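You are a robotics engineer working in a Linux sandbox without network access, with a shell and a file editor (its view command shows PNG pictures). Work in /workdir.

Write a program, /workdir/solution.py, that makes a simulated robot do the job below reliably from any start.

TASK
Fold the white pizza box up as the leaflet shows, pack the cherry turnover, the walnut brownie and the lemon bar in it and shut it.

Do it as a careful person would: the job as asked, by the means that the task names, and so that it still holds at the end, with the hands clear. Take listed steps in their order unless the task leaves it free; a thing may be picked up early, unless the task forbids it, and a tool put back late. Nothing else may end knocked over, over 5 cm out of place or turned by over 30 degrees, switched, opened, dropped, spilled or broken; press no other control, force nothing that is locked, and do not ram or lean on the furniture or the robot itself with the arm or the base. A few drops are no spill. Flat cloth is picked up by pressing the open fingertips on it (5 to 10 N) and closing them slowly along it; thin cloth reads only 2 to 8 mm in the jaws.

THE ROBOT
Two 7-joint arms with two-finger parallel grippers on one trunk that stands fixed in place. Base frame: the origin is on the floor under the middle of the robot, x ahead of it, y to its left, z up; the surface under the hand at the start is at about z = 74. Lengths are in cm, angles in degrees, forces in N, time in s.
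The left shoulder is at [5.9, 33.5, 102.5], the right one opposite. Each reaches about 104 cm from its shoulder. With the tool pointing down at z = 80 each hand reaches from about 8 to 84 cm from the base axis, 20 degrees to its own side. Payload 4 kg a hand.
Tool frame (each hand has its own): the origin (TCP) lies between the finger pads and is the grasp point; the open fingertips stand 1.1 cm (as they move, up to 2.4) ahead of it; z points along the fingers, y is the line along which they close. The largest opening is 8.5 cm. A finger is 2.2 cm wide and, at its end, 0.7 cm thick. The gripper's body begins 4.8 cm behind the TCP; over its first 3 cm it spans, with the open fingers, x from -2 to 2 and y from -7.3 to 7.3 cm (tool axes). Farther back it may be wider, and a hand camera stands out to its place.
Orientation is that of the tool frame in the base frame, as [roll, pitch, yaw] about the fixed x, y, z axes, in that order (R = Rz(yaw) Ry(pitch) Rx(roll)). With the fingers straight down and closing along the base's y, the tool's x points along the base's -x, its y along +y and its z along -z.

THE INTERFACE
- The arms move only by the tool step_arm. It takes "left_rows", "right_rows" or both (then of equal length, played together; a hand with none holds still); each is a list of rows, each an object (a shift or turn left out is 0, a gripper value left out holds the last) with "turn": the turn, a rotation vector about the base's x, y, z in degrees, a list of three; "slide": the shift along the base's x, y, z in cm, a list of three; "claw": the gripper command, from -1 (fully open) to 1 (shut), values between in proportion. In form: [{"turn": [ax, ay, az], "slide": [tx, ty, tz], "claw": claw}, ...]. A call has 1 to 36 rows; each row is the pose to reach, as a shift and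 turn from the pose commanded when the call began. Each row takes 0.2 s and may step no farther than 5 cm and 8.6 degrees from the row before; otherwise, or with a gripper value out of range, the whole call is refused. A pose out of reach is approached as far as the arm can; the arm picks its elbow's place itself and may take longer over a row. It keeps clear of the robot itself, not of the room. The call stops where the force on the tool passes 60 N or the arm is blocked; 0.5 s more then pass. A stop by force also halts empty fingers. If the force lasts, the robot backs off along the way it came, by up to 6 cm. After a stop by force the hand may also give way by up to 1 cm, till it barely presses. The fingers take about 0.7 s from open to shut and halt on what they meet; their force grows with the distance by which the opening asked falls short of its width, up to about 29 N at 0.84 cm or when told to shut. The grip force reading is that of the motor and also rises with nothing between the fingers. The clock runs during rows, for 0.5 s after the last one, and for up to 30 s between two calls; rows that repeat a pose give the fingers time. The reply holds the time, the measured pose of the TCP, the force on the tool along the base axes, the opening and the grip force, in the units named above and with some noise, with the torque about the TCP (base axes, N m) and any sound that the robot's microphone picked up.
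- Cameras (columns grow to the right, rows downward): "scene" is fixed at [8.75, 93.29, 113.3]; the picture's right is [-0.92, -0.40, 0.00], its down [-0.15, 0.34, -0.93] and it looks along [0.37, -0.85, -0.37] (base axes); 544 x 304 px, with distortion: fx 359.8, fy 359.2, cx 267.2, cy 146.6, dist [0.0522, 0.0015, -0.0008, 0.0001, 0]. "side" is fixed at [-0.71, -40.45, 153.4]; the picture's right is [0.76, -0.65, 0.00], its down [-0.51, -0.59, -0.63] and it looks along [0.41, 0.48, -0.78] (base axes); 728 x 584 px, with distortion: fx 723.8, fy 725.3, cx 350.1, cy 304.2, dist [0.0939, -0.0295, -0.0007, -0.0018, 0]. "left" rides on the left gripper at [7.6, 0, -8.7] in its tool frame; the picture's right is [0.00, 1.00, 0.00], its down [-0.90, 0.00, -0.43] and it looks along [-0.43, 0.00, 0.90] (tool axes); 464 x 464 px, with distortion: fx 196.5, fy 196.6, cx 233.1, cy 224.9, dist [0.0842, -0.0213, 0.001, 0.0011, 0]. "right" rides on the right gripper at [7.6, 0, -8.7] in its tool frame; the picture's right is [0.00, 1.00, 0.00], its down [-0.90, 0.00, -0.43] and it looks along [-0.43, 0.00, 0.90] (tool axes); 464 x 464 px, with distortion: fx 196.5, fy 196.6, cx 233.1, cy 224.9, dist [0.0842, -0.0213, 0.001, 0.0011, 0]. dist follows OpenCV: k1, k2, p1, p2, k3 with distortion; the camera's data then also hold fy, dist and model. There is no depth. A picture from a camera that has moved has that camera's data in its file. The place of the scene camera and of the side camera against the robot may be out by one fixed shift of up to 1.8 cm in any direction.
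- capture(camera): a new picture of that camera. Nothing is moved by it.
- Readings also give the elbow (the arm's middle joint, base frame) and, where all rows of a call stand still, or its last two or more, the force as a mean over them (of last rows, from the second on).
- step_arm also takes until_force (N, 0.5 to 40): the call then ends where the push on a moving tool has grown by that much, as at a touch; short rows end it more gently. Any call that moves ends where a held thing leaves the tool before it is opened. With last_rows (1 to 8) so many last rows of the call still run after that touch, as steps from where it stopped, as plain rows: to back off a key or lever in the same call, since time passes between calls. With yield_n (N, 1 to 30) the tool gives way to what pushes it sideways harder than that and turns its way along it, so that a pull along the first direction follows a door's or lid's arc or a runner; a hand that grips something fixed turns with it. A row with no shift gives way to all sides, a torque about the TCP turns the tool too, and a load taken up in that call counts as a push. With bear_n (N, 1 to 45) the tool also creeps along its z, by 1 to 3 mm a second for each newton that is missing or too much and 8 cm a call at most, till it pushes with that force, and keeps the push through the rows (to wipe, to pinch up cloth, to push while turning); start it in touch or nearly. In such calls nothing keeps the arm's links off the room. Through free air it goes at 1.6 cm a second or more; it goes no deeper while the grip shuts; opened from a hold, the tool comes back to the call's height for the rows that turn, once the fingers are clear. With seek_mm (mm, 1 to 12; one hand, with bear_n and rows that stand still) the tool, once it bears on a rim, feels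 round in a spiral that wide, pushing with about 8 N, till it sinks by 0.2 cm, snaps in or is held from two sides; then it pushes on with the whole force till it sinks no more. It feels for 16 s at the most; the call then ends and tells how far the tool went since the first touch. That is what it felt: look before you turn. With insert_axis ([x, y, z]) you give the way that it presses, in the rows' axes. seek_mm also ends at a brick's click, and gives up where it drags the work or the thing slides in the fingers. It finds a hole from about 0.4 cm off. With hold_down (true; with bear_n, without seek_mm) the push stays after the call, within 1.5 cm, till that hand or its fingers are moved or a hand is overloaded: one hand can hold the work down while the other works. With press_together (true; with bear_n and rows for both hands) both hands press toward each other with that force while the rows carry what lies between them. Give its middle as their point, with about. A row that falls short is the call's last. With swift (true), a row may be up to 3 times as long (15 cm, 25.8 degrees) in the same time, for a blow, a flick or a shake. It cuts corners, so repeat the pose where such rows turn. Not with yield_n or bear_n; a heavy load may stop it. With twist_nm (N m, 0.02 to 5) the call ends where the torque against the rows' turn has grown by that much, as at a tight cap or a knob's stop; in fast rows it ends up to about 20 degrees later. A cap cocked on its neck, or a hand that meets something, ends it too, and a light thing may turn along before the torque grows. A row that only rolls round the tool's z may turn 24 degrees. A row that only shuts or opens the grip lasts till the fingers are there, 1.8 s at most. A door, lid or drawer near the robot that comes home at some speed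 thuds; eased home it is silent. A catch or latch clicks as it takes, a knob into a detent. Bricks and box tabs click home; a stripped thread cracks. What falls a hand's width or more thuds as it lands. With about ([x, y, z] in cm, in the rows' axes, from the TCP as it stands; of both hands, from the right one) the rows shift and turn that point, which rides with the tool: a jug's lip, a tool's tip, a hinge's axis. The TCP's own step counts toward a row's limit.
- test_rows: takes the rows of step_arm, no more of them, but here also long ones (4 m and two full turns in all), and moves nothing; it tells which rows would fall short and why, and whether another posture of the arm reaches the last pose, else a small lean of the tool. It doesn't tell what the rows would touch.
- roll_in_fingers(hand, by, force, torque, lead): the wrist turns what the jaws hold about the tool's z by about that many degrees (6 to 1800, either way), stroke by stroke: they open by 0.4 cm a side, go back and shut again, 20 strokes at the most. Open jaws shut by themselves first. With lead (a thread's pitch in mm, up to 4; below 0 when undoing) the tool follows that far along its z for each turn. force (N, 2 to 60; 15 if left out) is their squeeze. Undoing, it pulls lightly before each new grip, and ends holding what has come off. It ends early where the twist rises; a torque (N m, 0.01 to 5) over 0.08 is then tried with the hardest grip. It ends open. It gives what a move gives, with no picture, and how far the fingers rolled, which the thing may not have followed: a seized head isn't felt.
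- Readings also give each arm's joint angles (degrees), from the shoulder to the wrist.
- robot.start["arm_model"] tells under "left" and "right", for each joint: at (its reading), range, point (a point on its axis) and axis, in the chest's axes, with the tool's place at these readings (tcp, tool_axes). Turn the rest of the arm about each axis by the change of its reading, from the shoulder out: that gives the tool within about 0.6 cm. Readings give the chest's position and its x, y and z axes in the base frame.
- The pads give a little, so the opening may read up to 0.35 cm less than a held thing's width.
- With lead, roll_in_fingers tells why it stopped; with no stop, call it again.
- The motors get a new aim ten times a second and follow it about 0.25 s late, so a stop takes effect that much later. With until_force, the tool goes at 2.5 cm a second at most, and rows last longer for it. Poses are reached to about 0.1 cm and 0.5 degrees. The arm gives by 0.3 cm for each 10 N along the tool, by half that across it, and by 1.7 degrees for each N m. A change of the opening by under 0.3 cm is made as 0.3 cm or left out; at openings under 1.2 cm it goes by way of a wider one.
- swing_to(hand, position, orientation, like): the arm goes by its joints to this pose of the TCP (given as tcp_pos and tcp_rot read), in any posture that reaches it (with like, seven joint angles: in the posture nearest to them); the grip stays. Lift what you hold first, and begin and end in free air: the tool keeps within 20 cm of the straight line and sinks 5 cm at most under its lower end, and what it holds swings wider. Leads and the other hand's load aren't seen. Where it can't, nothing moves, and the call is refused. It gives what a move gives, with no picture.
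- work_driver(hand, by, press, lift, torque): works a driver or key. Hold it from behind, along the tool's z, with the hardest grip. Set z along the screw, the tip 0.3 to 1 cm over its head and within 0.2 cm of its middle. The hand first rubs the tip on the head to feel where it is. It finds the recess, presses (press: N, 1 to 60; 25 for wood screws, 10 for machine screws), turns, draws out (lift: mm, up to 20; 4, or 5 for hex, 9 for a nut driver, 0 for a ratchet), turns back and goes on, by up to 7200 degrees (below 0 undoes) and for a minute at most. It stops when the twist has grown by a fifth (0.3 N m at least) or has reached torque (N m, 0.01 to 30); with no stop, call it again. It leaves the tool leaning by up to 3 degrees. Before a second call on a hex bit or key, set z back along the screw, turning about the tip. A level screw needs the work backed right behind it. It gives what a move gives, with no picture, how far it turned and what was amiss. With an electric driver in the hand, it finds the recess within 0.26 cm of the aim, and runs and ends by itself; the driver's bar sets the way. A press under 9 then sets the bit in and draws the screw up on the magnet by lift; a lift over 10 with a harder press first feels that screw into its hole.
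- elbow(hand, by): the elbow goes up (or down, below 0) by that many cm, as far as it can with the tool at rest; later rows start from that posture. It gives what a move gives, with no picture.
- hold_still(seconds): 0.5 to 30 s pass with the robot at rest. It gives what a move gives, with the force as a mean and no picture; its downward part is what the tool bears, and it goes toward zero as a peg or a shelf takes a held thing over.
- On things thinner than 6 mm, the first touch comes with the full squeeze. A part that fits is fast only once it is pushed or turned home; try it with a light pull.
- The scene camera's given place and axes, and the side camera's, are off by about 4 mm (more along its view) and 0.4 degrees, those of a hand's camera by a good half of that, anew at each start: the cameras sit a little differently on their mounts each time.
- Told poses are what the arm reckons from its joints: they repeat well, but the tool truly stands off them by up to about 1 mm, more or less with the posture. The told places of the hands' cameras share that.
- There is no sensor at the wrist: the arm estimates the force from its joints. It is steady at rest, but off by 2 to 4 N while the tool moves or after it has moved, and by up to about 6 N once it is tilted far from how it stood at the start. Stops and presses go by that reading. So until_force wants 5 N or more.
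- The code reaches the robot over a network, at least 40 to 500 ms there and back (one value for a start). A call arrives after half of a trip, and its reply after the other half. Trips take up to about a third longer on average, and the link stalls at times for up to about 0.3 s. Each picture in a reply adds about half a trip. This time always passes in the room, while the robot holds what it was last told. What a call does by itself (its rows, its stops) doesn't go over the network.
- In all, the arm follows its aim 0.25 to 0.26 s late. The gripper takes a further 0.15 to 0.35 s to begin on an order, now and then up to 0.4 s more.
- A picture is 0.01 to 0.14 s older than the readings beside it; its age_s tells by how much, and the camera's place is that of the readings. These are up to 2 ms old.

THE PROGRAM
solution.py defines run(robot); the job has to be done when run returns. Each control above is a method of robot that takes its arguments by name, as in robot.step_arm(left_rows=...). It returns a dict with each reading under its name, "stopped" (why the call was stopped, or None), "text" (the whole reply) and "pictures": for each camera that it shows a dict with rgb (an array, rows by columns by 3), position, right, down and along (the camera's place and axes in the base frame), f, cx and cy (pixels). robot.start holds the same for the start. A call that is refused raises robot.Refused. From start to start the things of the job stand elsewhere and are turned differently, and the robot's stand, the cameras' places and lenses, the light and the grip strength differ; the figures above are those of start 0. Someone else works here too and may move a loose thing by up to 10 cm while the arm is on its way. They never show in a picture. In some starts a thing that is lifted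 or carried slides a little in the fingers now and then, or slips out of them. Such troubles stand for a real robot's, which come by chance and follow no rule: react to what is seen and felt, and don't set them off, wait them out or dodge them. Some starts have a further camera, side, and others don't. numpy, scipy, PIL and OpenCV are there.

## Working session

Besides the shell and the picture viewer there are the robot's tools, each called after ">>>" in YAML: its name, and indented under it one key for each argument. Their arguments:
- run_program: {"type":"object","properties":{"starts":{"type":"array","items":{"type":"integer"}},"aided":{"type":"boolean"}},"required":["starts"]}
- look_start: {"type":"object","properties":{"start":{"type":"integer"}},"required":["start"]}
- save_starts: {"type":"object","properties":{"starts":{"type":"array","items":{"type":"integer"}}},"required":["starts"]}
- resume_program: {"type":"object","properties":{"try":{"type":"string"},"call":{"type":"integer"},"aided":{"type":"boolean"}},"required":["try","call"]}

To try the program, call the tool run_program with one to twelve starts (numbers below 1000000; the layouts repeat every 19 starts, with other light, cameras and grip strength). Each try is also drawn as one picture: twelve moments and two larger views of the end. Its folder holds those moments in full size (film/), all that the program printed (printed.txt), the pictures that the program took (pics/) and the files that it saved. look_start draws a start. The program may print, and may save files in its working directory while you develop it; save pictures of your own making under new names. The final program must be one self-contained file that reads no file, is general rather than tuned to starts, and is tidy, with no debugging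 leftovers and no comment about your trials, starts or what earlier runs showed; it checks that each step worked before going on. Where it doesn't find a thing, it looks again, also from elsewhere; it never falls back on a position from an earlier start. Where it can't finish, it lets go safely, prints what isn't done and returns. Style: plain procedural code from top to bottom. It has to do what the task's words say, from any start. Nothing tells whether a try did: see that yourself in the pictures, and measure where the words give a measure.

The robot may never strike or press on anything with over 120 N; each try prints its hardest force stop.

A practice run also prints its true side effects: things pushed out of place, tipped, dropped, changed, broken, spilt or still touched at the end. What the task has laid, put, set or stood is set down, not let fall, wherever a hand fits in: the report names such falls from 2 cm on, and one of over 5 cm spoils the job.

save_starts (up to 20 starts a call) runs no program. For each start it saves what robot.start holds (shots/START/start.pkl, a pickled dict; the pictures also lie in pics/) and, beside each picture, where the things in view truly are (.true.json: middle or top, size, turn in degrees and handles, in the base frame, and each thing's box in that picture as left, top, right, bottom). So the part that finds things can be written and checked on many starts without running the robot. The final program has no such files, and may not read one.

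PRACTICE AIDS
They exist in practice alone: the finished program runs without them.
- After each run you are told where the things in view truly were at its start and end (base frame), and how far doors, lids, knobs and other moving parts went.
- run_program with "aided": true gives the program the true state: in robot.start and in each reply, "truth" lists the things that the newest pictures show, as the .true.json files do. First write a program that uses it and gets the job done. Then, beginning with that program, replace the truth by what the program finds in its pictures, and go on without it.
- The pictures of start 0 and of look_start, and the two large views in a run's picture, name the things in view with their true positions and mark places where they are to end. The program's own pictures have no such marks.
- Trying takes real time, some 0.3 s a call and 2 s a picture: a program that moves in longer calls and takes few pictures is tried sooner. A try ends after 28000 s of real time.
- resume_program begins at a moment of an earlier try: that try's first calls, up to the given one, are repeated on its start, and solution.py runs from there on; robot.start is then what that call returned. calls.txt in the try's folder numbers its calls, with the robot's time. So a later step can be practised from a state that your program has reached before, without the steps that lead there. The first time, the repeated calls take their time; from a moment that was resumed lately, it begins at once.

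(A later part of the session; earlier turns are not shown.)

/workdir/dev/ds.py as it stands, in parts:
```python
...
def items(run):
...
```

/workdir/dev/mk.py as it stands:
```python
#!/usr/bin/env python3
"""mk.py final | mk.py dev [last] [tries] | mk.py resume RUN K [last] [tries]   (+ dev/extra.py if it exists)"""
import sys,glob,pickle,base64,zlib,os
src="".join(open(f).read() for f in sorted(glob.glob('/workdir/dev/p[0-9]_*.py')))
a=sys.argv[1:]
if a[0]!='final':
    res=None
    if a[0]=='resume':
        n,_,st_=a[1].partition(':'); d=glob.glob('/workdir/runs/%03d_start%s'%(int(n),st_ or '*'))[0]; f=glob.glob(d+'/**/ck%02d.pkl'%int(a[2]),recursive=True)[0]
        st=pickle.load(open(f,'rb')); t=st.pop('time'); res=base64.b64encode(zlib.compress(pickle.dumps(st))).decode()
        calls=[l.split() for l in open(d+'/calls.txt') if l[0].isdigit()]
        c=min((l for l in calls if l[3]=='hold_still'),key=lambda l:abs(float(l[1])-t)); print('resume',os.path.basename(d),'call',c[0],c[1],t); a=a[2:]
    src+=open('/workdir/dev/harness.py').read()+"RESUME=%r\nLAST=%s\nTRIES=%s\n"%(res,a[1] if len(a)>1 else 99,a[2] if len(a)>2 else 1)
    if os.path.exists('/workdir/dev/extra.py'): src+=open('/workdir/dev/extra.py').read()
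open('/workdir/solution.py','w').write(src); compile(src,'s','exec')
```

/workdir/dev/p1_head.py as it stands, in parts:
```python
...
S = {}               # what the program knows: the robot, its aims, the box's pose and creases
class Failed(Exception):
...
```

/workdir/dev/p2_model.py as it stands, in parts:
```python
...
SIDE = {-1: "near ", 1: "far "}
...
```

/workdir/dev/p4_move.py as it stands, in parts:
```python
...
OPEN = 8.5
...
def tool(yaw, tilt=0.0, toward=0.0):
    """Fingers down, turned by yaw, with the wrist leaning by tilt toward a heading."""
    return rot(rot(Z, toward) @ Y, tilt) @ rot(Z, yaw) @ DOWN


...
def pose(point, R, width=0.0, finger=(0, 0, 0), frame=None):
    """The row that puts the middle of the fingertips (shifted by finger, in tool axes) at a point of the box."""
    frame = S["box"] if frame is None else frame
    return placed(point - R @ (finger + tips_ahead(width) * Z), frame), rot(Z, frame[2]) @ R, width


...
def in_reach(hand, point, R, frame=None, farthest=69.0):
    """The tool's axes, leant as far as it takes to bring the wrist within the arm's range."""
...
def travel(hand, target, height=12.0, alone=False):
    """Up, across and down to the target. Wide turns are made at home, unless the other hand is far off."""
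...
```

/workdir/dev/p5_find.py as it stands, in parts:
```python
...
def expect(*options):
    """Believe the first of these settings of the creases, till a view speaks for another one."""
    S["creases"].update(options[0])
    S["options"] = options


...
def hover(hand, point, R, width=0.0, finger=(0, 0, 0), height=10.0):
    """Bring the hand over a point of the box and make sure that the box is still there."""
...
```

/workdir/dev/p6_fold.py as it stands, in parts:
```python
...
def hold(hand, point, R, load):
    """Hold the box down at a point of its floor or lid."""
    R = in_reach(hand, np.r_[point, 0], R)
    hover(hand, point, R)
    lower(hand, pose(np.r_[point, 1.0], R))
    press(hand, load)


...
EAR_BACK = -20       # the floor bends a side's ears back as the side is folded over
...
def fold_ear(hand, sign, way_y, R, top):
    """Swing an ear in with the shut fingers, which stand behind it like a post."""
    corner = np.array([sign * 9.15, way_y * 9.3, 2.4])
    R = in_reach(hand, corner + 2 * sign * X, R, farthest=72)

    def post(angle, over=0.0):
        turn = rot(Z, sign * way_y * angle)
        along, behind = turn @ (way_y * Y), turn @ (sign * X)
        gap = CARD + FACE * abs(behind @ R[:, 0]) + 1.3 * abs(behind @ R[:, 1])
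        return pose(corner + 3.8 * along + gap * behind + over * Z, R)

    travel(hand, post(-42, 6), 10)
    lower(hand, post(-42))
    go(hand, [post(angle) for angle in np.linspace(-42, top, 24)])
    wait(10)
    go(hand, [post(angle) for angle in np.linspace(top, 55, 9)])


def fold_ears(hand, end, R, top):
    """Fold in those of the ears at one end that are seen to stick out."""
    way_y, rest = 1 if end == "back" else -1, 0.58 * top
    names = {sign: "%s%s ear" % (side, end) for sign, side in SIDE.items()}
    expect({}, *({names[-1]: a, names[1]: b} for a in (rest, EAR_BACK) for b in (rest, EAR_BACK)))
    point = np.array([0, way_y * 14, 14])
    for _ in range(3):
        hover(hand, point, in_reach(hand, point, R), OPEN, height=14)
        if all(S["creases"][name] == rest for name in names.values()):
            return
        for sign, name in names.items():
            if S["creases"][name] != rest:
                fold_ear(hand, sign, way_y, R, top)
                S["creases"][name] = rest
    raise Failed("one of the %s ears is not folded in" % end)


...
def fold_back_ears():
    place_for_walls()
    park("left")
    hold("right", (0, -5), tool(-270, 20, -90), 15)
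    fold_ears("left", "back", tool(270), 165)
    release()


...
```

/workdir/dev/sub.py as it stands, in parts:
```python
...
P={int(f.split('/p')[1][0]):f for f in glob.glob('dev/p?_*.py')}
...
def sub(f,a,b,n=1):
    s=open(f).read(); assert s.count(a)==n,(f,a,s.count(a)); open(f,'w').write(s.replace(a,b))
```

```bash
cd /workdir; cat dev/sub.py; cat > /tmp/e.py <<'EOF'
exec(open('/workdir/dev/sub.py').read())
sub(P[6], '''    """Swing an ear in with the shut fingers, which stand behind it like a post."""
    corner = np.array([sign * 9.15, way_y * 9.3, 2.4])''', '''    """Swing an ear in with the shut fingers, which stand behind it like a post.
    They push low down, or the side would tip and wedge the ear against the floor."""
    corner = np.array([sign * 9.15, way_y * 9.3, 1.5])''')
sub(P[6], '''        return pose(corner + 3.8 * along + gap * behind + over * Z, R)

    travel(hand, post(-42, 6), 10)''', '''        return pose(corner + 3.8 * along + gap * behind + (over + np.interp(angle, [-42, -15], [0.9, 0])) * Z, R)

    travel(hand, post(-42, 6), 10)''')
sub(P[6], '''    """Fold in those of the ears at one end that are seen to stick out."""
    way_y, rest = 1 if end == "back" else -1, 0.58 * top
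    names = {sign: "%s%s ear" % (side, end) for sign, side in SIDE.items()}
    expect({}, *({names[-1]: a, names[1]: b} for a in (rest, EAR_BACK) for b in (rest, EAR_BACK)))
    point = np.array([0, way_y * 14, 14])
    for _ in range(3):
        hover(hand, point, in_reach(hand, point, R), OPEN, height=14)
        if all(S["creases"][name] == rest for name in names.values()):
            return
        for sign, name in names.items():
            if S["creases"][name] != rest:
                fold_ear(hand, sign, way_y, R, top)
                S["creases"][name] = rest
    raise Failed("one of the %s ears is not folded in" % end)
''', '''    """Fold in both ears at one end, and once more any that is then seen to stick out."""
    way_y, rest = 1 if end == "back" else -1, 0.58 * top
    names = {sign: "%s%s ear" % (side, end) for sign, side in SIDE.items()}
    angles = (rest, 20, EAR_BACK)
    expect({}, *({names[-1]: a, names[1]: b} for a in angles for b in angles))
    point = np.array([0, way_y * 14, 14])
    hover(hand, point, in_reach(hand, point, R), OPEN, height=14)
    out = list(names)
    for _ in range(3):
        for sign in out:
            fold_ear(hand, sign, way_y, R, top)
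            S["creases"][names[sign]] = rest
        hover(hand, point, in_reach(hand, point, R), OPEN, height=14)
        out = [sign for sign in names if S["creases"][names[sign]] != rest]
        if not out:
            return
    raise Failed("one of the %s ears is not folded in" % end)
''')
sub(P[6], 'hold("right", (0, -5), tool(-270, 20, -90), 15)', 'hold("right", (0, -5), tool(-270, 20, -90), 25)')
EOF
python3 /tmp/e.py; python3 dev/mk.py resume 41:14 3 4 1; for s in 36 2 18; do python3 dev/mk.py resume 41:$s 3 4 1; done;  python3 dev/mk.py resume 41:14 3 4 1
```

```text
import glob
P={int(f.split('/p')[1][0]):f for f in glob.glob('dev/p?_*.py')}
H='dev/harness.py'
def sub(f,a,b,n=1):
    s=open(f).read(); assert s.count(a)==n,(f,a,s.count(a)); open(f,'w').write(s.replace(a,b))
resume 041_start14 call 99 237.7 237.7
resume 041_start36 call 98 263.3 263.3
resume 041_start2 call 101 259.9 259.9
resume 041_start18 call 100 263.5 263.5
resume 041_start14 call 99 237.7 237.7
```

>>> resume_program:
  try: "041_start14"
  call: 99
  aided: true

```text
start 14: the program ran to its end; ended at 417 s after 58 calls; force stops 0; side effects: pie box is still touched; picture: runs/042_start14/film.png
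truly, at the start (base frame, cm): white pizza box middle [51.4, 12.1, 74.1], turned 10.0 degrees; cherry turnover middle [36.0, -24.5, 75.0], turned -105.0 degrees; white pizza box inside top [51.3, 12.2, 74.3], turned 10.0 degrees; walnut brownie middle [44.1, -21.7, 74.9], turned 64.0 degrees; lemon bar middle [63.5, -20.5, 75.0], turned -20.0 degrees; white pizza box back wall middle [49.2, 24.0, 74.1], turned to -0.0 degrees (shut 90.0, open 0.0); white pizza box right side middle [62.7, 14.1, 74.1], turned to 0.0 degrees (shut 90.0, open 0.0); white pizza box right back ear middle [60.6, 25.9, 74.1], turned to 0.0 degrees (shut 90.0, open 0.0); white pizza box left side middle [40.0, 10.0, 74.1], turned to 0.0 degrees (shut 90.0, open 0.0); white pizza box left back ear middle [37.9, 21.8, 74.1], turned to 0.0 degrees (shut 90.0, open 0.0); white pizza box front wall middle [53.5, 0.2, 74.1], turned to -0.0 degrees (shut 90.0, open 0.0); white pizza box lid middle [47.2, 35.3, 74.1], turned to 0.0 degrees (shut 90.0, open 0.0); white pizza box wall top middle [54.0, -2.5, 74.1], turned to -0.0 degrees (shut 90.0, open 0.0); white pizza box right front ear middle [64.9, 2.1, 74.1], turned to -0.0 degrees (shut 90.0, open 0.0); white pizza box right lid wing middle [57.5, 37.5, 74.1], turned to 0.0 degrees (shut 90.0, open 0.0); white pizza box left front ear middle [42.2, -2.0, 74.1], turned to -0.0 degrees (shut 90.0, open 0.0)
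truly, at the end (base frame, cm): white pizza box middle [45.9, 8.1, 74.1], turned 0.0 degrees; cherry turnover middle [36.0, -24.5, 75.0], turned -105.0 degrees; white pizza box inside top [45.9, 8.3, 74.3], turned 0.0 degrees; walnut brownie middle [44.1, -21.7, 74.9], turned 64.0 degrees; lemon bar middle [63.5, -20.5, 75.0], turned -20.0 degrees; white pizza box back wall middle [45.8, 20.2, 74.1], turned to 0.3 degrees (shut 90.0, open 0.0); white pizza box left back ear middle [39.2, 17.1, 76.8], turned to 95.1 degrees (shut 90.0, open 0.0); white pizza box right back ear middle [52.5, 17.3, 76.7], turned to 95.0 degrees (shut 90.0, open 0.0); white pizza box left side middle [36.6, 8.0, 76.6], turned to 84.9 degrees (shut 90.0, open 0.0); white pizza box right side middle [55.2, 8.2, 76.6], turned to 86.6 degrees (shut 90.0, open 0.0); white pizza box right front ear middle [52.4, -1.5, 76.7], turned to 82.2 degrees (shut 90.0, open 0.0); white pizza box left front ear middle [39.5, -1.7, 76.8], turned to 81.9 degrees (shut 90.0, open 0.0); white pizza box wall top middle [46.1, -6.7, 74.2], turned to -0.0 degrees (shut 90.0, open 0.0); white pizza box front wall middle [46.0, -4.0, 74.2], turned to -0.0 degrees (shut 90.0, open 0.0); white pizza box inner wall middle [46.1, -9.4, 74.2], turned to -0.0 degrees (shut 90.0, open 0.0); white pizza box lid middle [45.7, 31.7, 74.2], turned to -0.3 degrees (shut 90.0, open 0.0)
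truly, parts that move: white pizza box back wall turns from 90 (shut) to 0 (open) degrees: -0 at the start, -0 to 0.3 on the way, 0.3 at the end; white pizza box right side turns from 90 (shut) to 0 (open) degrees: 0 at the start, 0 to 152.4 on the way, 86.6 at the end; white pizza box right back ear turns from 90 (shut) to 0 (open) degrees: 0 at the start, -51.1 to 159.9 on the way, 95 at the end; white pizza box left side turns from 90 (shut) to 0 (open) degrees: 0 at the start, 0 to 148 on the way, 84.9 at the end; white pizza box left back ear turns from 90 (shut) to 0 (open) degrees: 0 at the start, -34.1 to 159.8 on the way, 95.1 at the end; white pizza box front wall turns from 90 (shut) to 0 (open) degrees: -0 at the start, -0 to 0.1 on the way, -0 at the end; white pizza box lid turns from 90 (shut) to 0 (open) degrees: 0 at the start, -0.3 to 0 on the way, -0.3 at the end; white pizza box wall top turns from 90 (shut) to 0 (open) degrees: -0 at the start, -0 to -0 on the way, -0 at the end
```

```bash
cd /workdir; cat runs/042_start14/log.txt | cut -c1-200
for s in 4 36; do echo "### $s"; sed -n '/== 10 /,/== 11 /p' runs/041_start$s/log.txt | cut -c1-250; done; for s in 3 11; do echo "### 40 $s"; sed -n '/== 10 /,/== 11 /p' runs/040_start$s/log.txt | cut -c1-250; done
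```

```text
== 3 folding the back ears t=238.8
   place None edge 31.5
   look r t=256 [45.91  8.11  0.59] err [ 0.01  0.01 -0.41] moved 0.2 132/0.95 LBE=-17 LFE=-17 LS=88 RBE=-27 RFE=-27 RS=91
   press r [ 0.  -0.3 27.9] [0.51 0.35 1.63] [ 0.05 -5.04  0.69]
   look l t=272 [45.79  8.17  0.43] err [-0.11  0.07 -0.06] moved 0.2 186/0.94 LBE=-17 LFE=-17 LS=88 RBE=-27 RFE=-27 RS=91
   look l t=322 [45.8   8.18  0.56] err [-0.1   0.08  0.08] moved 0.1 178/0.96 LBE=95 LFE=-17 LS=82 RBE=95 RFE=-27 RS=84
== 4 folding the front ears t=326.0
   place None edge 31.5
   look l t=331 [45.77  8.19  0.52] err [-0.13  0.09  0.03] moved 0.0 155/0.98 LBE=95 LFE=-17 LS=82 RBE=95 RFE=-27 RS=84
   press l [-2.6 -1.4 36.6] [ 0.42 -0.29  1.68] [-0.    4.99  0.54]
   look r t=344 [45.9   8.07  0.54] err [-0.   -0.03  0.06] moved 0.2 136/0.93 LBE=95 LFE=-17 LS=82 RBE=95 RFE=-27 RS=84
   look r t=395 [45.91  8.17  0.52] err [0.01 0.07 0.03] moved 0.1 124/0.91 LBE=95 LFE=82 LS=85 RBE=95 RFE=82 RS=87
   peek t=416 [45.9, 8.1, 74.1] 0.0 LBE=95 LFE=82 LS=85 RBE=95 RFE=82 RS=87 []
### 4
== 10 packing the cherry turnover t=818.6
   look r t=825 [47.11  7.64 -1.02] err [-0.09  0.14 -0.02] moved 0.1 119/1.00 FW=89 IW=85 LBE=95 LFE=90 LS=90 LF=84 RBE=93 RFE=90 RS=90 WT=94
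   inside None [('c', [58.8, -22.2, 75.0], 87.0, 0), ('w', [32.9, -33.4, 74.9], 89.0, 0), ('l', [41.3, -23.5, 75.0], -123.0, 0)]
   place None edge 26.0
   see cherry turnover [ 58.64 -22.36  88.34] true ([58.8, -22.2, 75.0], 87.0, 0) ['29/0.85', '31/0.91']
   see cherry turnover [ 58.63 -21.94  87.34] true ([58.8, -22.2, 75.0], 87.0, 0) ['31/0.91', '29/0.85']
   see cherry turnover [ 58.59 -22.02  88.49] true ([58.8, -22.2, 75.0], 87.0, 0) ['28/0.82', '29/0.85']
   >> t=845 STOP stopped in row 6 (right hand): the held thing left the tool; the commanded pose is now the measured one L [0.8, 3.5, 0.6] R [0.6, -0.1, 0.4]
   grip reads 3.68 6.1 N True
   >> t=847 STOP stopped in row 1 (right hand): the held thing left the tool; the commanded pose is now the measured one L [0.6, 3.3, 0.5] R [0.5, -0.1, -0.3]
   grip reads 3.73 0.1 N False
!! While packing the cherry turnover: the pastry has slipped out of the fingers. t=850 ['<lambda>', 'pack', 'move_pastry', 'go']
   peek t=850 [47.2, 7.5, 74.2] -1.0 FW=89 IW=85 LFE=90 LLW=89 LS=90 LF=84 RFE=90 RLW=88 RS=90 WT=94 []
   grip reads 3.73 0.1 N False
   look r t=869 [47.13  7.62 -1.1 ] err [-0.07  0.12 -0.1 ] moved 0.1 119/1.00 FW=89 IW=85 LBE=95 LFE=90 LS=90 LF=84 RBE=93 RFE=90 RS=90 WT=94
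   inside None [('c', [58.6, -22.2, 75.0], 88.0, 0), ('w', [32.9, -33.4, 74.9], 89.0, 0), ('l', [41.3, -23.5, 75.0], -123.0, 0)]
   place None edge 26.0
   see cherry turnover [ 58.49 -22.15  83.22] true ([58.6, -22.2, 75.0], 88.0, 0) ['23/0.68', '24/0.71']
   see cherry turnover [ 58.49 -21.88  87.68] true ([58.6, -22.2, 75.0], 88.0, 0) ['32/0.94', '28/0.82']
   see cherry turnover [ 58.49 -21.89  87.91] true ([58.6, -22.2, 75.0], 88.0, 0) ['29/0.85', '28/0.82']
   >> t=889 STOP stopped in row 6 (right hand): the held thing left the tool; the commanded pose is now the measured one L [0.7, 1.5, 0.7] R [0.9, -1.1, 0.9]
   grip reads 3.80 5.0 N True
   grip reads 3.80 4.6 N True
   look r t=910 [47.14  7.53 -1.11] err [-0.06  0.03 -0.11] moved 0.1 122/1.00 FW=89 IW=85 LBE=95 LFE=90 LS=90 LF=84 RBE=93 RFE=90 RS=90 WT=94
   inside (array([-0.2 , -3.65,  0.  ]), array([9. , 3.9])) [('c', [47.0, 3.7, 75.3], -1.0, 0), ('w', [32.9, -33.4, 74.9], 89.0, 0), ('l', [41.3, -23.5, 75.0], -123.0, 0)]
== 11 packing the walnut brownie t=911.6
### 36
== 10 packing the cherry turnover t=958.0
   look r t=965 [47.27  7.91 -0.27] err [-0.03  0.11 -0.27] moved 0.2 105/0.88 FW=89 IW=92 LBE=96 LFE=90 LS=90 LF=83 RBE=95 RFE=90 RS=89 WT=88
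   inside None [('c', [40.6, -6.7, 75.0], 170.0, 0), ('w', [53.3, -17.8, 74.9], -118.0, 0), ('l', [65.7, -7.3, 75.0], 7.0, 0)]
   place [46. 11.  0.] edge 26.5
   look r t=972 [47.27  7.79 -0.35] err [-0.03 -0.01 -0.35] moved 0.1 76/0.78,74/0.76,77/0.79 FW=89 IW=92 LBE=96 LFE=90 LS=90 LF=83 RBE=95 RFE=90 RS=89 WT=88
   look r t=988 [46.05 10.9  -0.54] err [ 0.05 -0.   -0.54] moved 0.3 100/1.00 FW=89 IW=92 LBE=96 LFE=90 LS=90 LF=83 RBE=95 RFE=90 RS=89 WT=88
   see cherry turnover [ 40.69  -6.78 169.92] true ([40.6, -6.7, 75.0], 170.0, 0) ['34/1.00', '34/1.00']
   see cherry turnover [ 40.59  -6.79 170.03] true ([40.6, -6.7, 75.0], 170.0, 0) ['29/0.85', '28/0.82']
   see cherry turnover [ 40.62  -6.77 169.78] true ([40.6, -6.7, 75.0], 170.0, 0) ['29/0.85', '27/0.79']
   grip reads 3.80 4.1 N True
   >> t=1012 STOP stopped in row 9 (right hand): the held thing left the tool; the commanded pose is now the measured one L [-0.8, 0.5, 1.4] R [-0.1, 0.4, 1.2]
   grip reads 3.64 0.0 N False
!! While packing the cherry turnover: the pastry has slipped out of the fingers. t=1016 ['<lambda>', 'pack', 'move_pastry', 'go']
   peek t=1016 [46.0, 10.9, 74.2] 0.0 FW=89 IW=92 LBE=96 LFE=90 LLW=89 LS=90 LF=83 RBE=95 RFE=90 RS=89 WT=88 []
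   grip reads 3.64 0.1 N False
   look r t=1039 [46.1  10.83 -0.43] err [ 0.1  -0.07 -0.43] moved 0.1 122/1.00 FW=89 IW=92 LBE=96 LFE=90 LS=90 LF=83 RBE=95 RFE=90 RS=89 WT=88
   inside None [('c', [40.7, -6.6, 75.0], 170.0, 0), ('w', [53.3, -17.8, 74.9], -118.0, 0), ('l', [65.7, -7.3, 75.0], 7.0, 0)]
   place None edge 26.5
   see cherry turnover [ 40.75  -6.72 169.59] true ([40.7, -6.6, 75.0], 170.0, 0) ['34/1.00', '33/0.97']
   see cherry turnover [ 40.67  -6.72 170.03] true ([40.7, -6.6, 75.0], 170.0, 0) ['30/0.88', '30/0.88']
   see cherry turnover [ 40.65  -6.73 169.92] true ([40.7, -6.6, 75.0], 170.0, 0) ['29/0.85', '29/0.85']
   grip reads 3.80 4.3 N True
   grip reads 3.80 3.9 N True
   look r t=1084 [46.12 10.8  -0.41] err [ 0.12 -0.1  -0.41] moved 0.0 123/1.00 FW=89 IW=92 LBE=96 LFE=90 LS=90 LF=83 RBE=95 RFE=90 RS=89 WT=88
   inside (array([  0.08,  -3.87, 179.18]), array([9.01, 3.87])) [('c', [46.1, 6.9, 75.3], 180.0, 0), ('w', [53.3, -17.8, 74.9], -118.0, 0), ('l', [65.7, -7.3, 75.0], 7.0, 0)]
== 11 packing the walnut brownie t=1086.8
### 40 3
== 10 packing the cherry turnover t=797.5
   look r t=804 [47.23  7.87 -0.4 ] err [ 0.03  0.17 -0.4 ] moved 0.1 119/1.00 FW=89 IW=86 LBE=94 LFE=90 LS=90 LF=81 RBE=98 RFE=90 RS=90 WT=93
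   inside None [('c', [30.9, -23.0, 75.0], 134.0, 0), ('w', [45.5, -13.6, 74.9], -98.0, 0), ('l', [55.2, -12.8, 75.0], -123.0, 0)]
   place None edge 26.5
   see cherry turnover [ 30.97 -23.1  133.5 ] true ([30.9, -23.0, 75.0], 134.0, 0) ['29/0.85']
   see cherry turnover [ 30.85 -23.01 134.35] true ([30.9, -23.0, 75.0], 134.0, 0) ['33/0.97']
   see cherry turnover [ 30.86 -23.05 134.73] true ([30.9, -23.0, 75.0], 134.0, 0) ['34/1.00']
   grip reads 3.80 3.5 N True
   >> t=825 STOP stopped in row 5 (right hand): the held thing left the tool; the commanded pose is now the measured one L [0.1, 0.3, 2.6] R [-1.2, 0.0, 0.6]
   grip reads 3.63 0.1 N False
!! While packing the cherry turnover: the pastry has slipped out of the fingers. t=828 ['<lambda>', 'pack', 'move_pastry', 'go', 'go']
   peek t=828 [47.2, 7.7, 74.2] 0.0 FW=89 IW=86 LFE=90 LLW=87 LS=90 LF=81 RFE=90 RLW=86 RS=90 WT=93 []
   grip reads 3.63 0.1 N False
   look r t=847 [47.22  7.82 -0.44] err [ 0.02  0.12 -0.44] moved 0.1 119/1.00 FW=89 IW=86 LBE=94 LFE=90 LS=90 LF=81 RBE=98 RFE=90 RS=90 WT=93
   inside None [('c', [30.8, -23.1, 75.0], 134.0, 0), ('w', [45.5, -13.6, 74.9], -98.0, 0), ('l', [55.2, -12.8, 75.0], -123.0, 0)]
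   place None edge 26.5
   see cherry turnover [ 30.77 -23.02 134.43] true ([30.8, -23.1, 75.0], 134.0, 0) ['30/0.88']
   see cherry turnover [ 30.75 -22.95 134.42] true ([30.8, -23.1, 75.0], 134.0, 0) ['29/0.85']
   see cherry turnover [ 30.76 -23.08 133.08] true ([30.8, -23.1, 75.0], 134.0, 0) ['31/0.91']
   grip reads 3.80 3.4 N True
   grip reads 3.80 3.7 N True
   look r t=886 [47.2   7.72 -0.43] err [ 0.    0.02 -0.43] moved 0.1 121/1.00 FW=89 IW=86 LBE=94 LFE=90 LS=90 LF=81 RBE=98 RFE=90 RS=90 WT=93
   inside (array([ -0.05,  -3.8 , 180.  ]), array([8.9, 3.8])) [('c', [47.1, 3.8, 75.3], 179.0, 0), ('w', [45.5, -13.6, 74.9], -98.0, 0), ('l', [55.2, -12.8, 75.0], -123.0, 0)]
== 11 packing the walnut brownie t=888.0
### 40 11
== 10 packing the cherry turnover t=907.5
   look r t=915 [46.27 16.63 -0.34] err [-0.03  0.23 -0.34] moved 0.1 120/1.00 FW=89 IW=87 LBE=93 LFE=90 LS=90 LF=81 RBE=93 RFE=90 RS=90 WT=92
   inside None [('c', [41.9, -18.9, 75.0], 76.0, 0), ('w', [57.5, -11.7, 74.9], -32.0, 0), ('l', [56.7, -1.3, 75.0], -51.0, 0)]
   place [39.  8.  0.] edge 21.0
   look r t=921 [46.23 16.53 -0.54] err [-0.07  0.13 -0.54] moved 0.1 84/0.90 FW=89 IW=87 LBE=93 LFE=90 LS=90 LF=81 RBE=93 RFE=90 RS=90 WT=92
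   look r t=936 [38.92  7.91 -0.32] err [-0.08  0.11 -0.32] moved 0.2 91/0.96 FW=89 IW=87 LBE=93 LFE=90 LLW=89 LS=90 RBE=93 RFE=90 RS=90 WT=92
   see cherry turnover [ 41.79 -18.85  74.28] true ([41.9, -18.9, 75.0], 76.0, 0) ['34/1.00']
   see cherry turnover [ 41.91 -18.79  75.32] true ([41.9, -18.9, 75.0], 76.0, 0) ['30/0.88']
   see cherry turnover [ 41.84 -18.78  73.71] true ([41.9, -18.9, 75.0], 76.0, 0) ['30/0.88']
   grip reads 3.80 4.3 N True
   >> t=962 STOP stopped in row 6 (right hand): the held thing left the tool; the commanded pose is now the measured one L [0.1, 1.1, 0.8] R [-1.2, -1.6, -1.3]
   grip reads 3.63 0.1 N False
!! While packing the cherry turnover: the pastry has slipped out of the fingers. t=966 ['<lambda>', 'pack', 'move_pastry', 'go', 'go']
   peek t=966 [39.0, 7.8, 74.2] 0.0 FW=89 IW=87 LBE=93 LFE=90 LS=90 LF=81 RBE=93 RFE=90 RLW=87 RS=90 WT=92 []
   grip reads 3.63 0.1 N False
   look r t=988 [38.98  7.89 -0.17] err [-0.02  0.09 -0.17] moved 0.1 120/1.00 FW=89 IW=87 LBE=93 LFE=90 LS=90 LF=81 RBE=93 RFE=90 RS=90 WT=92
   inside None [('c', [41.9, -19.0, 75.0], 73.0, 0), ('w', [57.5, -11.7, 74.9], -32.0, 0), ('l', [56.7, -1.3, 75.0], -51.0, 0)]
   place None edge 21.0
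   see cherry turnover [ 41.76 -18.81  70.43] true ([41.9, -19.0, 75.0], 73.0, 0) ['32/0.94']
   see cherry turnover [ 41.81 -18.9   72.48] true ([41.9, -19.0, 75.0], 73.0, 0) ['33/0.97']
   see cherry turnover [ 41.82 -18.88  72.41] true ([41.9, -19.0, 75.0], 73.0, 0) ['33/0.97']
   grip reads 3.80 3.4 N True
   grip reads 3.80 3.5 N True
   look r t=1034 [38.98  7.84 -0.14] err [-0.02  0.04 -0.14] moved 0.1 123/1.00 FW=89 IW=87 LBE=93 LFE=90 LS=90 LF=81 RBE=93 RFE=90 RS=90 WT=92
   inside (array([-0.1 , -3.65,  0.  ]), array([9. , 3.9])) [('c', [38.9, 4.0, 75.3], 0.0, 0), ('w', [57.5, -11.7, 74.9], -32.0, 0), ('l', [56.7, -1.3, 75.0], -51.0, 0)]
== 11 packing the walnut brownie t=1035.9
```

```bash
cd /workdir; sed -n '/== 5 /,/== 7 /p' runs/041_start18/log.txt | cut -c1-250; grep -h 'grip reads' runs/040_*/log.txt runs/041_*/log.txt | sort | uniq -c | sort -k4 | head -80
```

```text
== 5 raising the front wall t=419.9
   look r t=422 [46.04 15.   -1.04] err [-0.06 -0.   -0.31] moved 0.0 70/0.88 LBE=96 LFE=83 LS=84 RBE=91 RFE=82 RS=86
   room: things 12 [('c', [44.0, -24.8, 75.0]), ('w', [41.4, -12.0, 74.9]), ('l', [53.2, -16.8, 75.0])]
!! While raising the front wall: something lies in the way of the fingers. t=427 ['raise_front', 'raise_panel', 'check_room', 'check_room']
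   peek t=427 [46.1, 15.0, 74.1] -1.0 LBE=96 LFE=83 LS=84 RBE=91 RFE=82 RS=86 []
   place [46. 16.  0.] edge 31.5
   look r t=452 [45.99 14.86 -1.11] err [-0.11 -0.14 -0.11] moved 0.2 72/1.00 LBE=96 LFE=83 LS=84 RBE=91 RFE=82 RS=86
   look r t=466 [46.01 15.9  -0.14] err [ 0.01 -0.1  -0.14] moved 0.1 74/0.99 LBE=96 LFE=83 LS=88 RBE=91 RFE=82 RS=86
   look l t=473 [46.04 16.06 -0.08] err [ 0.04  0.06 -0.08] moved 0.2 115/0.98 LBE=96 LFE=83 LS=88 RBE=91 RFE=82 RS=86
   press l [ 0.3  0.1 33.9] [ 0.57 -0.06  1.6 ] [0.   4.98 0.57]
   look r t=491 [46.02 16.03 -0.08] err [ 0.02  0.03 -0.08] moved 0.0 70/0.88 LBE=96 LFE=83 LS=88 RBE=91 RFE=82 RS=86
   room: things 9 [('c', [44.0, -24.8, 75.0]), ('w', [41.4, -12.0, 74.9]), ('l', [53.2, -16.8, 75.0])]
   lift [ 1.   29.42  0.11  0.55] held 0.46
== 6 locking the front wall t=525.4
   >> t=564 heard: click, click
   press l [ 1.6  1.4 44.5] [ 0.86 -0.45  2.84] [ 6.92 -9.18  5.24]
   look r t=581 [45.83 16.09  0.02] err [-0.07 -0.01  0.02] moved 0.2 138/1.00 FW=89 IW=85 LBE=96 LFE=90 LS=90 RBE=91 RFE=90 RS=90 WT=94
== 7 folding the far wing t=583.1
      4    grip reads 3.63 0.1 N False
      1    grip reads 3.64 0.0 N False
      1    grip reads 3.64 0.1 N False
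      1    grip reads 3.68 6.1 N True
      2    grip reads 3.73 0.1 N False
      1    grip reads 3.79 4.0 N True
      2    grip reads 3.79 4.3 N True
      1    grip reads 3.79 4.7 N True
      1    grip reads 3.80 2.4 N True
      1    grip reads 3.80 2.6 N True
      1    grip reads 3.80 2.7 N True
      1    grip reads 3.80 2.8 N True
      1    grip reads 3.80 3.0 N True
      1    grip reads 3.80 3.1 N True
      3    grip reads 3.80 3.4 N True
      3    grip reads 3.80 3.5 N True
      1    grip reads 3.80 3.6 N True
      1    grip reads 3.80 3.7 N True
      1    grip reads 3.80 3.8 N True
      1    grip reads 3.80 3.9 N True
      1    grip reads 3.80 4.0 N True
      2    grip reads 3.80 4.1 N True
      2    grip reads 3.80 4.3 N True
      1    grip reads 3.80 4.5 N True
      1    grip reads 3.80 4.6 N True
      1    grip reads 3.80 4.8 N True
      1    grip reads 3.80 5.0 N True
      1    grip reads 3.81 2.4 N True
      2    grip reads 3.81 2.9 N True
      1    grip reads 3.81 3.1 N True
      1    grip reads 3.81 3.3 N True
      1    grip reads 3.81 3.8 N True
      1    grip reads 3.81 4.2 N True
      1    grip reads 3.81 4.3 N True
      1    grip reads 3.81 4.6 N True
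      1    grip reads 3.81 4.7 N True
      1    grip reads 3.87 4.4 N True
      1    grip reads 3.95 0.6 N True
      1    grip reads 3.95 1.0 N True
      2    grip reads 3.95 1.1 N True
      1    grip reads 3.95 3.5 N True
      1    grip reads 3.95 3.6 N True
      1    grip reads 3.95 4.3 N True
      1    grip reads 3.95 4.7 N True
      1    grip reads 3.95 5.1 N True
      1    grip reads 3.95 7.8 N True
      1    grip reads 3.96 0.4 N True
      1    grip reads 3.96 0.6 N True
      2    grip reads 3.96 0.7 N True
      2    grip reads 3.96 0.8 N True
      1    grip reads 3.96 0.9 N True
      1    grip reads 3.96 1.0 N True
      2    grip reads 3.96 1.1 N True
      2    grip reads 3.96 1.2 N True
      2    grip reads 3.96 1.3 N True
      1    grip reads 3.96 1.4 N True
      1    grip reads 3.96 1.7 N True
      1    grip reads 3.96 3.2 N True
      3    grip reads 3.96 3.3 N True
      2    grip reads 3.96 3.7 N True
      4    grip reads 3.96 4.0 N True
      1    grip reads 3.96 4.1 N True
      1    grip reads 3.96 4.3 N True
      1    grip reads 3.96 5.0 N True
      1    grip reads 3.96 5.1 N True
      1    grip reads 3.96 5.2 N True
      1    grip reads 3.96 5.8 N True
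      1    grip reads 3.96 6.3 N True
      1    grip reads 3.96 6.4 N True
      1    grip reads 3.97 0.6 N True
      1    grip reads 3.97 1.1 N True
      1    grip reads 3.97 1.3 N True
      2    grip reads 3.97 3.0 N True
      1    grip reads 3.97 3.3 N True
      1    grip reads 3.97 3.5 N True
      1    grip reads 3.99 0.4 N True
      1    grip reads 3.99 4.3 N True
      1    grip reads 3.99 4.7 N True
      2    grip reads 4.00 0.7 N True
      1    grip reads 4.00 0.9 N True
```

```bash
cd /workdir; python3 dev/mk.py dev 99 4; OMP_NUM_THREADS=1 python3 dev/mock.py 2>&1 | tail -5
```

```text
   look r t=963 [46.07  7.96 -0.02] err ? moved 0.0 150/1.00 
   look r t=1020 [46.06  7.94  0.01] err ? moved 0.0 179/1.00 
   peek t=1040 None None  []
mock ended: t=1041 calls=422 real=12
```

>>> run_program:
  starts: [100,101,102,103,104,105,106,107,108,109,110,111]
  aided: true

```text
start 100: the program ran to its end; ended at 1322 s after 520 calls; force stops 0; side effects: none; picture: runs/043_start100/film.png
truly, at the start (base frame, cm): white pizza box middle [49.3, 17.8, 74.1], turned -16.0 degrees; cherry turnover middle [60.3, -2.5, 75.0], turned -10.0 degrees; white pizza box inside top [49.4, 18.0, 74.3], turned -16.0 degrees; walnut brownie middle [69.4, -12.1, 74.9], turned 168.0 degrees; lemon bar middle [42.9, -8.3, 75.0], turned -20.0 degrees; white pizza box lid middle [55.9, 40.5, 74.1], turned to 0.0 degrees (shut 90.0, open 0.0); white pizza box back wall middle [52.7, 29.4, 74.1], turned to -0.0 degrees (shut 90.0, open 0.0); white pizza box right lid wing middle [66.1, 37.9, 74.1], turned to 0.0 degrees (shut 90.0, open 0.0); white pizza box left lid wing middle [45.8, 43.8, 74.1], turned to 0.0 degrees (shut 90.0, open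 0.0); white pizza box right back ear middle [63.8, 26.2, 74.1], turned to 0.0 degrees (shut 90.0, open 0.0); white pizza box lid flap middle [59.0, 51.2, 74.1], turned to 0.0 degrees (shut 90.0, open 0.0); white pizza box left back ear middle [41.6, 32.6, 74.1], turned to 0.0 degrees (shut 90.0, open 0.0); white pizza box right side middle [60.5, 14.6, 74.1], turned to 0.0 degrees (shut 90.0, open 0.0); white pizza box inner wall middle [44.5, 1.0, 74.1], turned to 0.0 degrees (shut 90.0, open 0.0); white pizza box left side middle [38.2, 21.0, 74.1], turned to 0.0 degrees (shut 90.0, open 0.0); white pizza box wall top middle [45.2, 3.6, 74.1], turned to -0.0 degrees (shut 90.0, open 0.0)
truly, at the end (base frame, cm): white pizza box middle [46.1, 7.8, 74.1], turned -1.0 degrees; cherry turnover middle [46.2, 3.7, 75.3], turned -1.0 degrees; white pizza box inside top [46.1, 8.0, 74.3], turned -1.0 degrees; walnut brownie middle [49.8, 10.9, 75.2], turned 89.0 degrees; lemon bar middle [43.0, 11.3, 75.3], turned -91.0 degrees; white pizza box wall top middle [46.0, -1.5, 79.0], turned to 87.4 degrees (shut 90.0, open 0.0); white pizza box lid middle [46.2, 8.5, 78.9], turned to 92.4 degrees (shut 90.0, open 0.0); white pizza box lid flap middle [46.0, -0.7, 76.8], turned to 87.4 degrees (shut 90.0, open 0.0); white pizza box inner wall middle [46.0, -1.1, 76.6], turned to 91.7 degrees (shut 90.0, open 0.0); white pizza box front wall middle [46.0, -1.8, 76.6], turned to 89.4 degrees (shut 90.0, open 0.0); white pizza box left front ear middle [39.8, -1.4, 76.6], turned to 89.6 degrees (shut 90.0, open 0.0); white pizza box left lid wing middle [37.4, 8.3, 77.0], turned to 88.8 degrees (shut 90.0, open 0.0); white pizza box right lid wing middle [54.9, 8.1, 77.0],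 turned to 88.6 degrees (shut 90.0, open 0.0); white pizza box left side middle [37.0, 8.0, 76.6], turned to 89.8 degrees (shut 90.0, open 0.0); white pizza box right side middle [55.3, 7.7, 76.6], turned to 90.0 degrees (shut 90.0, open 0.0); white pizza box back wall middle [46.3, 17.6, 76.6], turned to 88.0 degrees (shut 90.0, open 0.0)
truly, parts that move: white pizza box lid turns from 90 (shut) to 0 (open) degrees: 0 at the start, -0.6 to 92.8 on the way, 92.4 at the end; white pizza box back wall turns from 90 (shut) to 0 (open) degrees: -0 at the start, -1.4 to 90.7 on the way, 88 at the end; white pizza box right lid wing turns from 90 (shut) to 0 (open) degrees: 0 at the start, 0 to 148.2 on the way, 88.6 at the end; white pizza box left lid wing turns from 90 (shut) to 0 (open) degrees: 0 at the start, 0 to 148.8 on the way, 88.8 at the end; white pizza box right back ear turns from 90 (shut) to 0 (open) degrees: 0 at the start, -59.3 to 160.4 on the way, 95 at the end; white pizza box lid flap turns from 90 (shut) to 0 (open) degrees: 0 at the start, 0 to 136 on the way, 87.4 at the end; white pizza box left back ear turns from 90 (shut) to 0 (open) degrees: 0 at the start, -50.3 to 159.6 on the way, 94.6 at the end; white pizza box right side turns from 90 (shut) to 0 (open) degrees: 0 at the start, 0 to 154.8 on the way, 90 at the end

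start 101: the program ran to its end; ended at 1209 s after 438 calls; force stops 0; side effects: none; picture: runs/043_start101/film.png
truly, at the start (base frame, cm): white pizza box middle [47.7, 16.9, 74.1], turned -14.0 degrees; cherry turnover middle [43.2, -26.3, 75.0], turned -92.0 degrees; white pizza box inside top [47.7, 17.0, 74.3], turned -14.0 degrees; walnut brownie middle [42.9, -16.8, 74.9], turned 158.0 degrees; lemon bar middle [63.7, -9.9, 75.0], turned -116.0 degrees; white pizza box front wall middle [44.8, 5.1, 74.1], turned to -0.0 degrees (shut 90.0, open 0.0); white pizza box wall top middle [44.1, 2.5, 74.1], turned to -0.0 degrees (shut 90.0, open 0.0); white pizza box left side middle [36.4, 19.6, 74.1], turned to 0.0 degrees (shut 90.0, open 0.0); white pizza box left front ear middle [33.5, 7.7, 74.1], turned to -0.0 degrees (shut 90.0, open 0.0); white pizza box inner wall middle [43.5, -0.1, 74.1], turned to 0.0 degrees (shut 90.0, open 0.0); white pizza box right side middle [58.9, 14.1, 74.1], turned to 0.0 degrees (shut 90.0, open 0.0); white pizza box right front ear middle [55.9, 2.2, 74.1], turned to -0.0 degrees (shut 90.0, open 0.0); white pizza box back wall middle [50.5, 28.6, 74.1], turned to -0.0 degrees (shut 90.0, open 0.0); white pizza box left back ear middle [39.3, 31.3, 74.1], turned to 0.0 degrees (shut 90.0, open 0.0); white pizza box right back ear middle [61.7, 25.8, 74.1], turned to 0.0 degrees (shut 90.0, open 0.0); white pizza box lid middle [53.3, 39.8, 74.1], turned to 0.0 degrees (shut 90.0, open 0.0)
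truly, at the end (base frame, cm): white pizza box middle [47.2, 8.1, 74.1], turned -1.0 degrees; cherry turnover middle [46.8, 4.2, 75.3], turned 179.0 degrees; white pizza box inside top [47.2, 8.2, 74.3], turned -1.0 degrees; walnut brownie middle [50.7, 11.5, 75.2], turned 89.0 degrees; lemon bar middle [44.0, 11.6, 75.3], turned -90.0 degrees; white pizza box wall top middle [47.1, -1.3, 79.0], turned to 82.3 degrees (shut 90.0, open 0.0); white pizza box lid middle [47.2, 8.5, 78.6], turned to 91.8 degrees (shut 90.0, open 0.0); white pizza box inner wall middle [47.1, -0.9, 76.7], turned to 96.8 degrees (shut 90.0, open 0.0); white pizza box front wall middle [47.1, -1.6, 76.6], turned to 89.5 degrees (shut 90.0, open 0.0); white pizza box lid flap middle [47.1, -0.6, 76.3], turned to 88.5 degrees (shut 90.0, open 0.0); white pizza box left lid wing middle [38.4, 8.3, 76.7], turned to 87.8 degrees (shut 90.0, open 0.0); white pizza box right lid wing middle [56.0, 8.2, 76.7], turned to 87.8 degrees (shut 90.0, open 0.0); white pizza box left side middle [38.0, 8.1, 76.6], turned to 89.6 degrees (shut 90.0, open 0.0); white pizza box right side middle [56.4, 8.0, 76.6], turned to 89.6 degrees (shut 90.0, open 0.0); white pizza box back wall middle [47.3, 17.7, 76.6], turned to 90.3 degrees (shut 90.0, open 0.0); white pizza box left back ear middle [40.8, 17.2, 76.6], turned to 95.3 degrees (shut 90.0, open 0.0)
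truly, parts that move: white pizza box front wall turns from 90 (shut) to 0 (open) degrees: -0 at the start, -0 to 91.7 on the way, 89.5 at the end; white pizza box wall top turns from 90 (shut) to 0 (open) degrees: -0 at the start, -0 to 85.7 on the way, 82.3 at the end; white pizza box left side turns from 90 (shut) to 0 (open) degrees: 0 at the start, 0 to 146.7 on the way, 89.6 at the end; white pizza box left front ear turns from 90 (shut) to 0 (open) degrees: -0 at the start, -27.9 to 140.4 on the way, 89.6 at the end; white pizza box inner wall turns from 90 (shut) to 0 (open) degrees: 0 at the start, 0 to 120.4 on the way, 96.8 at the end; white pizza box right side turns from 90 (shut) to 0 (open) degrees: 0 at the start, 0 to 146.7 on the way, 89.6 at the end; white pizza box right front ear turns from 90 (shut) to 0 (open) degrees: -0 at the start, -27.9 to 140.1 on the way, 89.6 at the end; white pizza box back wall turns from 90 (shut) to 0 (open) degrees: -0 at the start, -0.6 to 90.7 on the way, 90.3 at the end

start 102: the program ran to its end; ended at 1278 s after 487 calls; force stops 0; side effects: none; picture: runs/043_start102/film.png
truly, at the start (base frame, cm): white pizza box middle [58.0, 19.6, 74.1], turned 17.0 degrees; cherry turnover middle [51.0, -17.2, 75.0], turned 29.0 degrees; white pizza box inside top [57.9, 19.8, 74.3], turned 17.0 degrees; walnut brownie middle [68.2, -24.4, 74.9], turned 85.0 degrees; lemon bar middle [58.8, -7.1, 75.0], turned 150.0 degrees; white pizza box left back ear middle [43.4, 27.7, 74.1], turned to 0.0 degrees (shut 90.0, open 0.0); white pizza box back wall middle [54.4, 31.2, 74.1], turned to -0.0 degrees (shut 90.0, open 0.0); white pizza box left side middle [46.9, 16.2, 74.1], turned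 to 0.0 degrees (shut 90.0, open 0.0); white pizza box left lid wing middle [40.8, 39.4, 74.1], turned to 0.0 degrees (shut 90.0, open 0.0); white pizza box left front ear middle [50.5, 4.5, 74.1], turned to -0.0 degrees (shut 90.0, open 0.0); white pizza box lid middle [51.0, 42.2, 74.1], turned to 0.0 degrees (shut 90.0, open 0.0); white pizza box inner wall middle [63.1, 2.9, 74.1], turned to 0.0 degrees (shut 90.0, open 0.0); white pizza box right back ear middle [65.5, 34.5, 74.1], turned to 0.0 degrees (shut 90.0, open 0.0); white pizza box right side middle [69.0, 23.0, 74.1], turned to 0.0 degrees (shut 90.0, open 0.0); white pizza box wall top middle [62.3, 5.5, 74.1], turned to -0.0 degrees (shut 90.0, open 0.0); white pizza box front wall middle [61.5, 8.1, 74.1], turned to -0.0 degrees (shut 90.0, open 0.0)
truly, at the end (base frame, cm): white pizza box middle [48.9, 11.9, 74.1], turned 0.0 degrees; cherry turnover middle [48.8, 7.9, 75.3], turned 0.0 degrees; white pizza box inside top [48.9, 12.1, 74.3], turned 0.0 degrees; walnut brownie middle [52.3, 15.4, 75.2], turned 90.0 degrees; lemon bar middle [45.5, 15.4, 75.3], turned 90.0 degrees; white pizza box wall top middle [48.9, 2.5, 79.0], turned to 87.1 degrees (shut 90.0, open 0.0); white pizza box lid middle [48.9, 12.5, 78.6], turned to 92.7 degrees (shut 90.0, open 0.0); white pizza box inner wall middle [48.9, 2.9, 76.6], turned to 92.0 degrees (shut 90.0, open 0.0); white pizza box front wall middle [48.9, 2.2, 76.6], turned to 89.4 degrees (shut 90.0, open 0.0); white pizza box lid flap middle [48.9, 3.3, 76.3], turned to 87.3 degrees (shut 90.0, open 0.0); white pizza box right lid wing middle [57.7, 12.2, 76.7], turned to 87.8 degrees (shut 90.0, open 0.0); white pizza box left lid wing middle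 [40.2, 12.2, 76.7], turned to 89.4 degrees (shut 90.0, open 0.0); white pizza box right side middle [58.1, 11.9, 76.6], turned to 89.5 degrees (shut 90.0, open 0.0); white pizza box left side middle [39.7, 11.9, 76.6], turned to 89.7 degrees (shut 90.0, open 0.0); white pizza box back wall middle [48.9, 21.6, 76.6], turned to 89.3 degrees (shut 90.0, open 0.0); white pizza box left back ear middle [42.4, 21.0, 76.6], turned to 95.0 degrees (shut 90.0, open 0.0)
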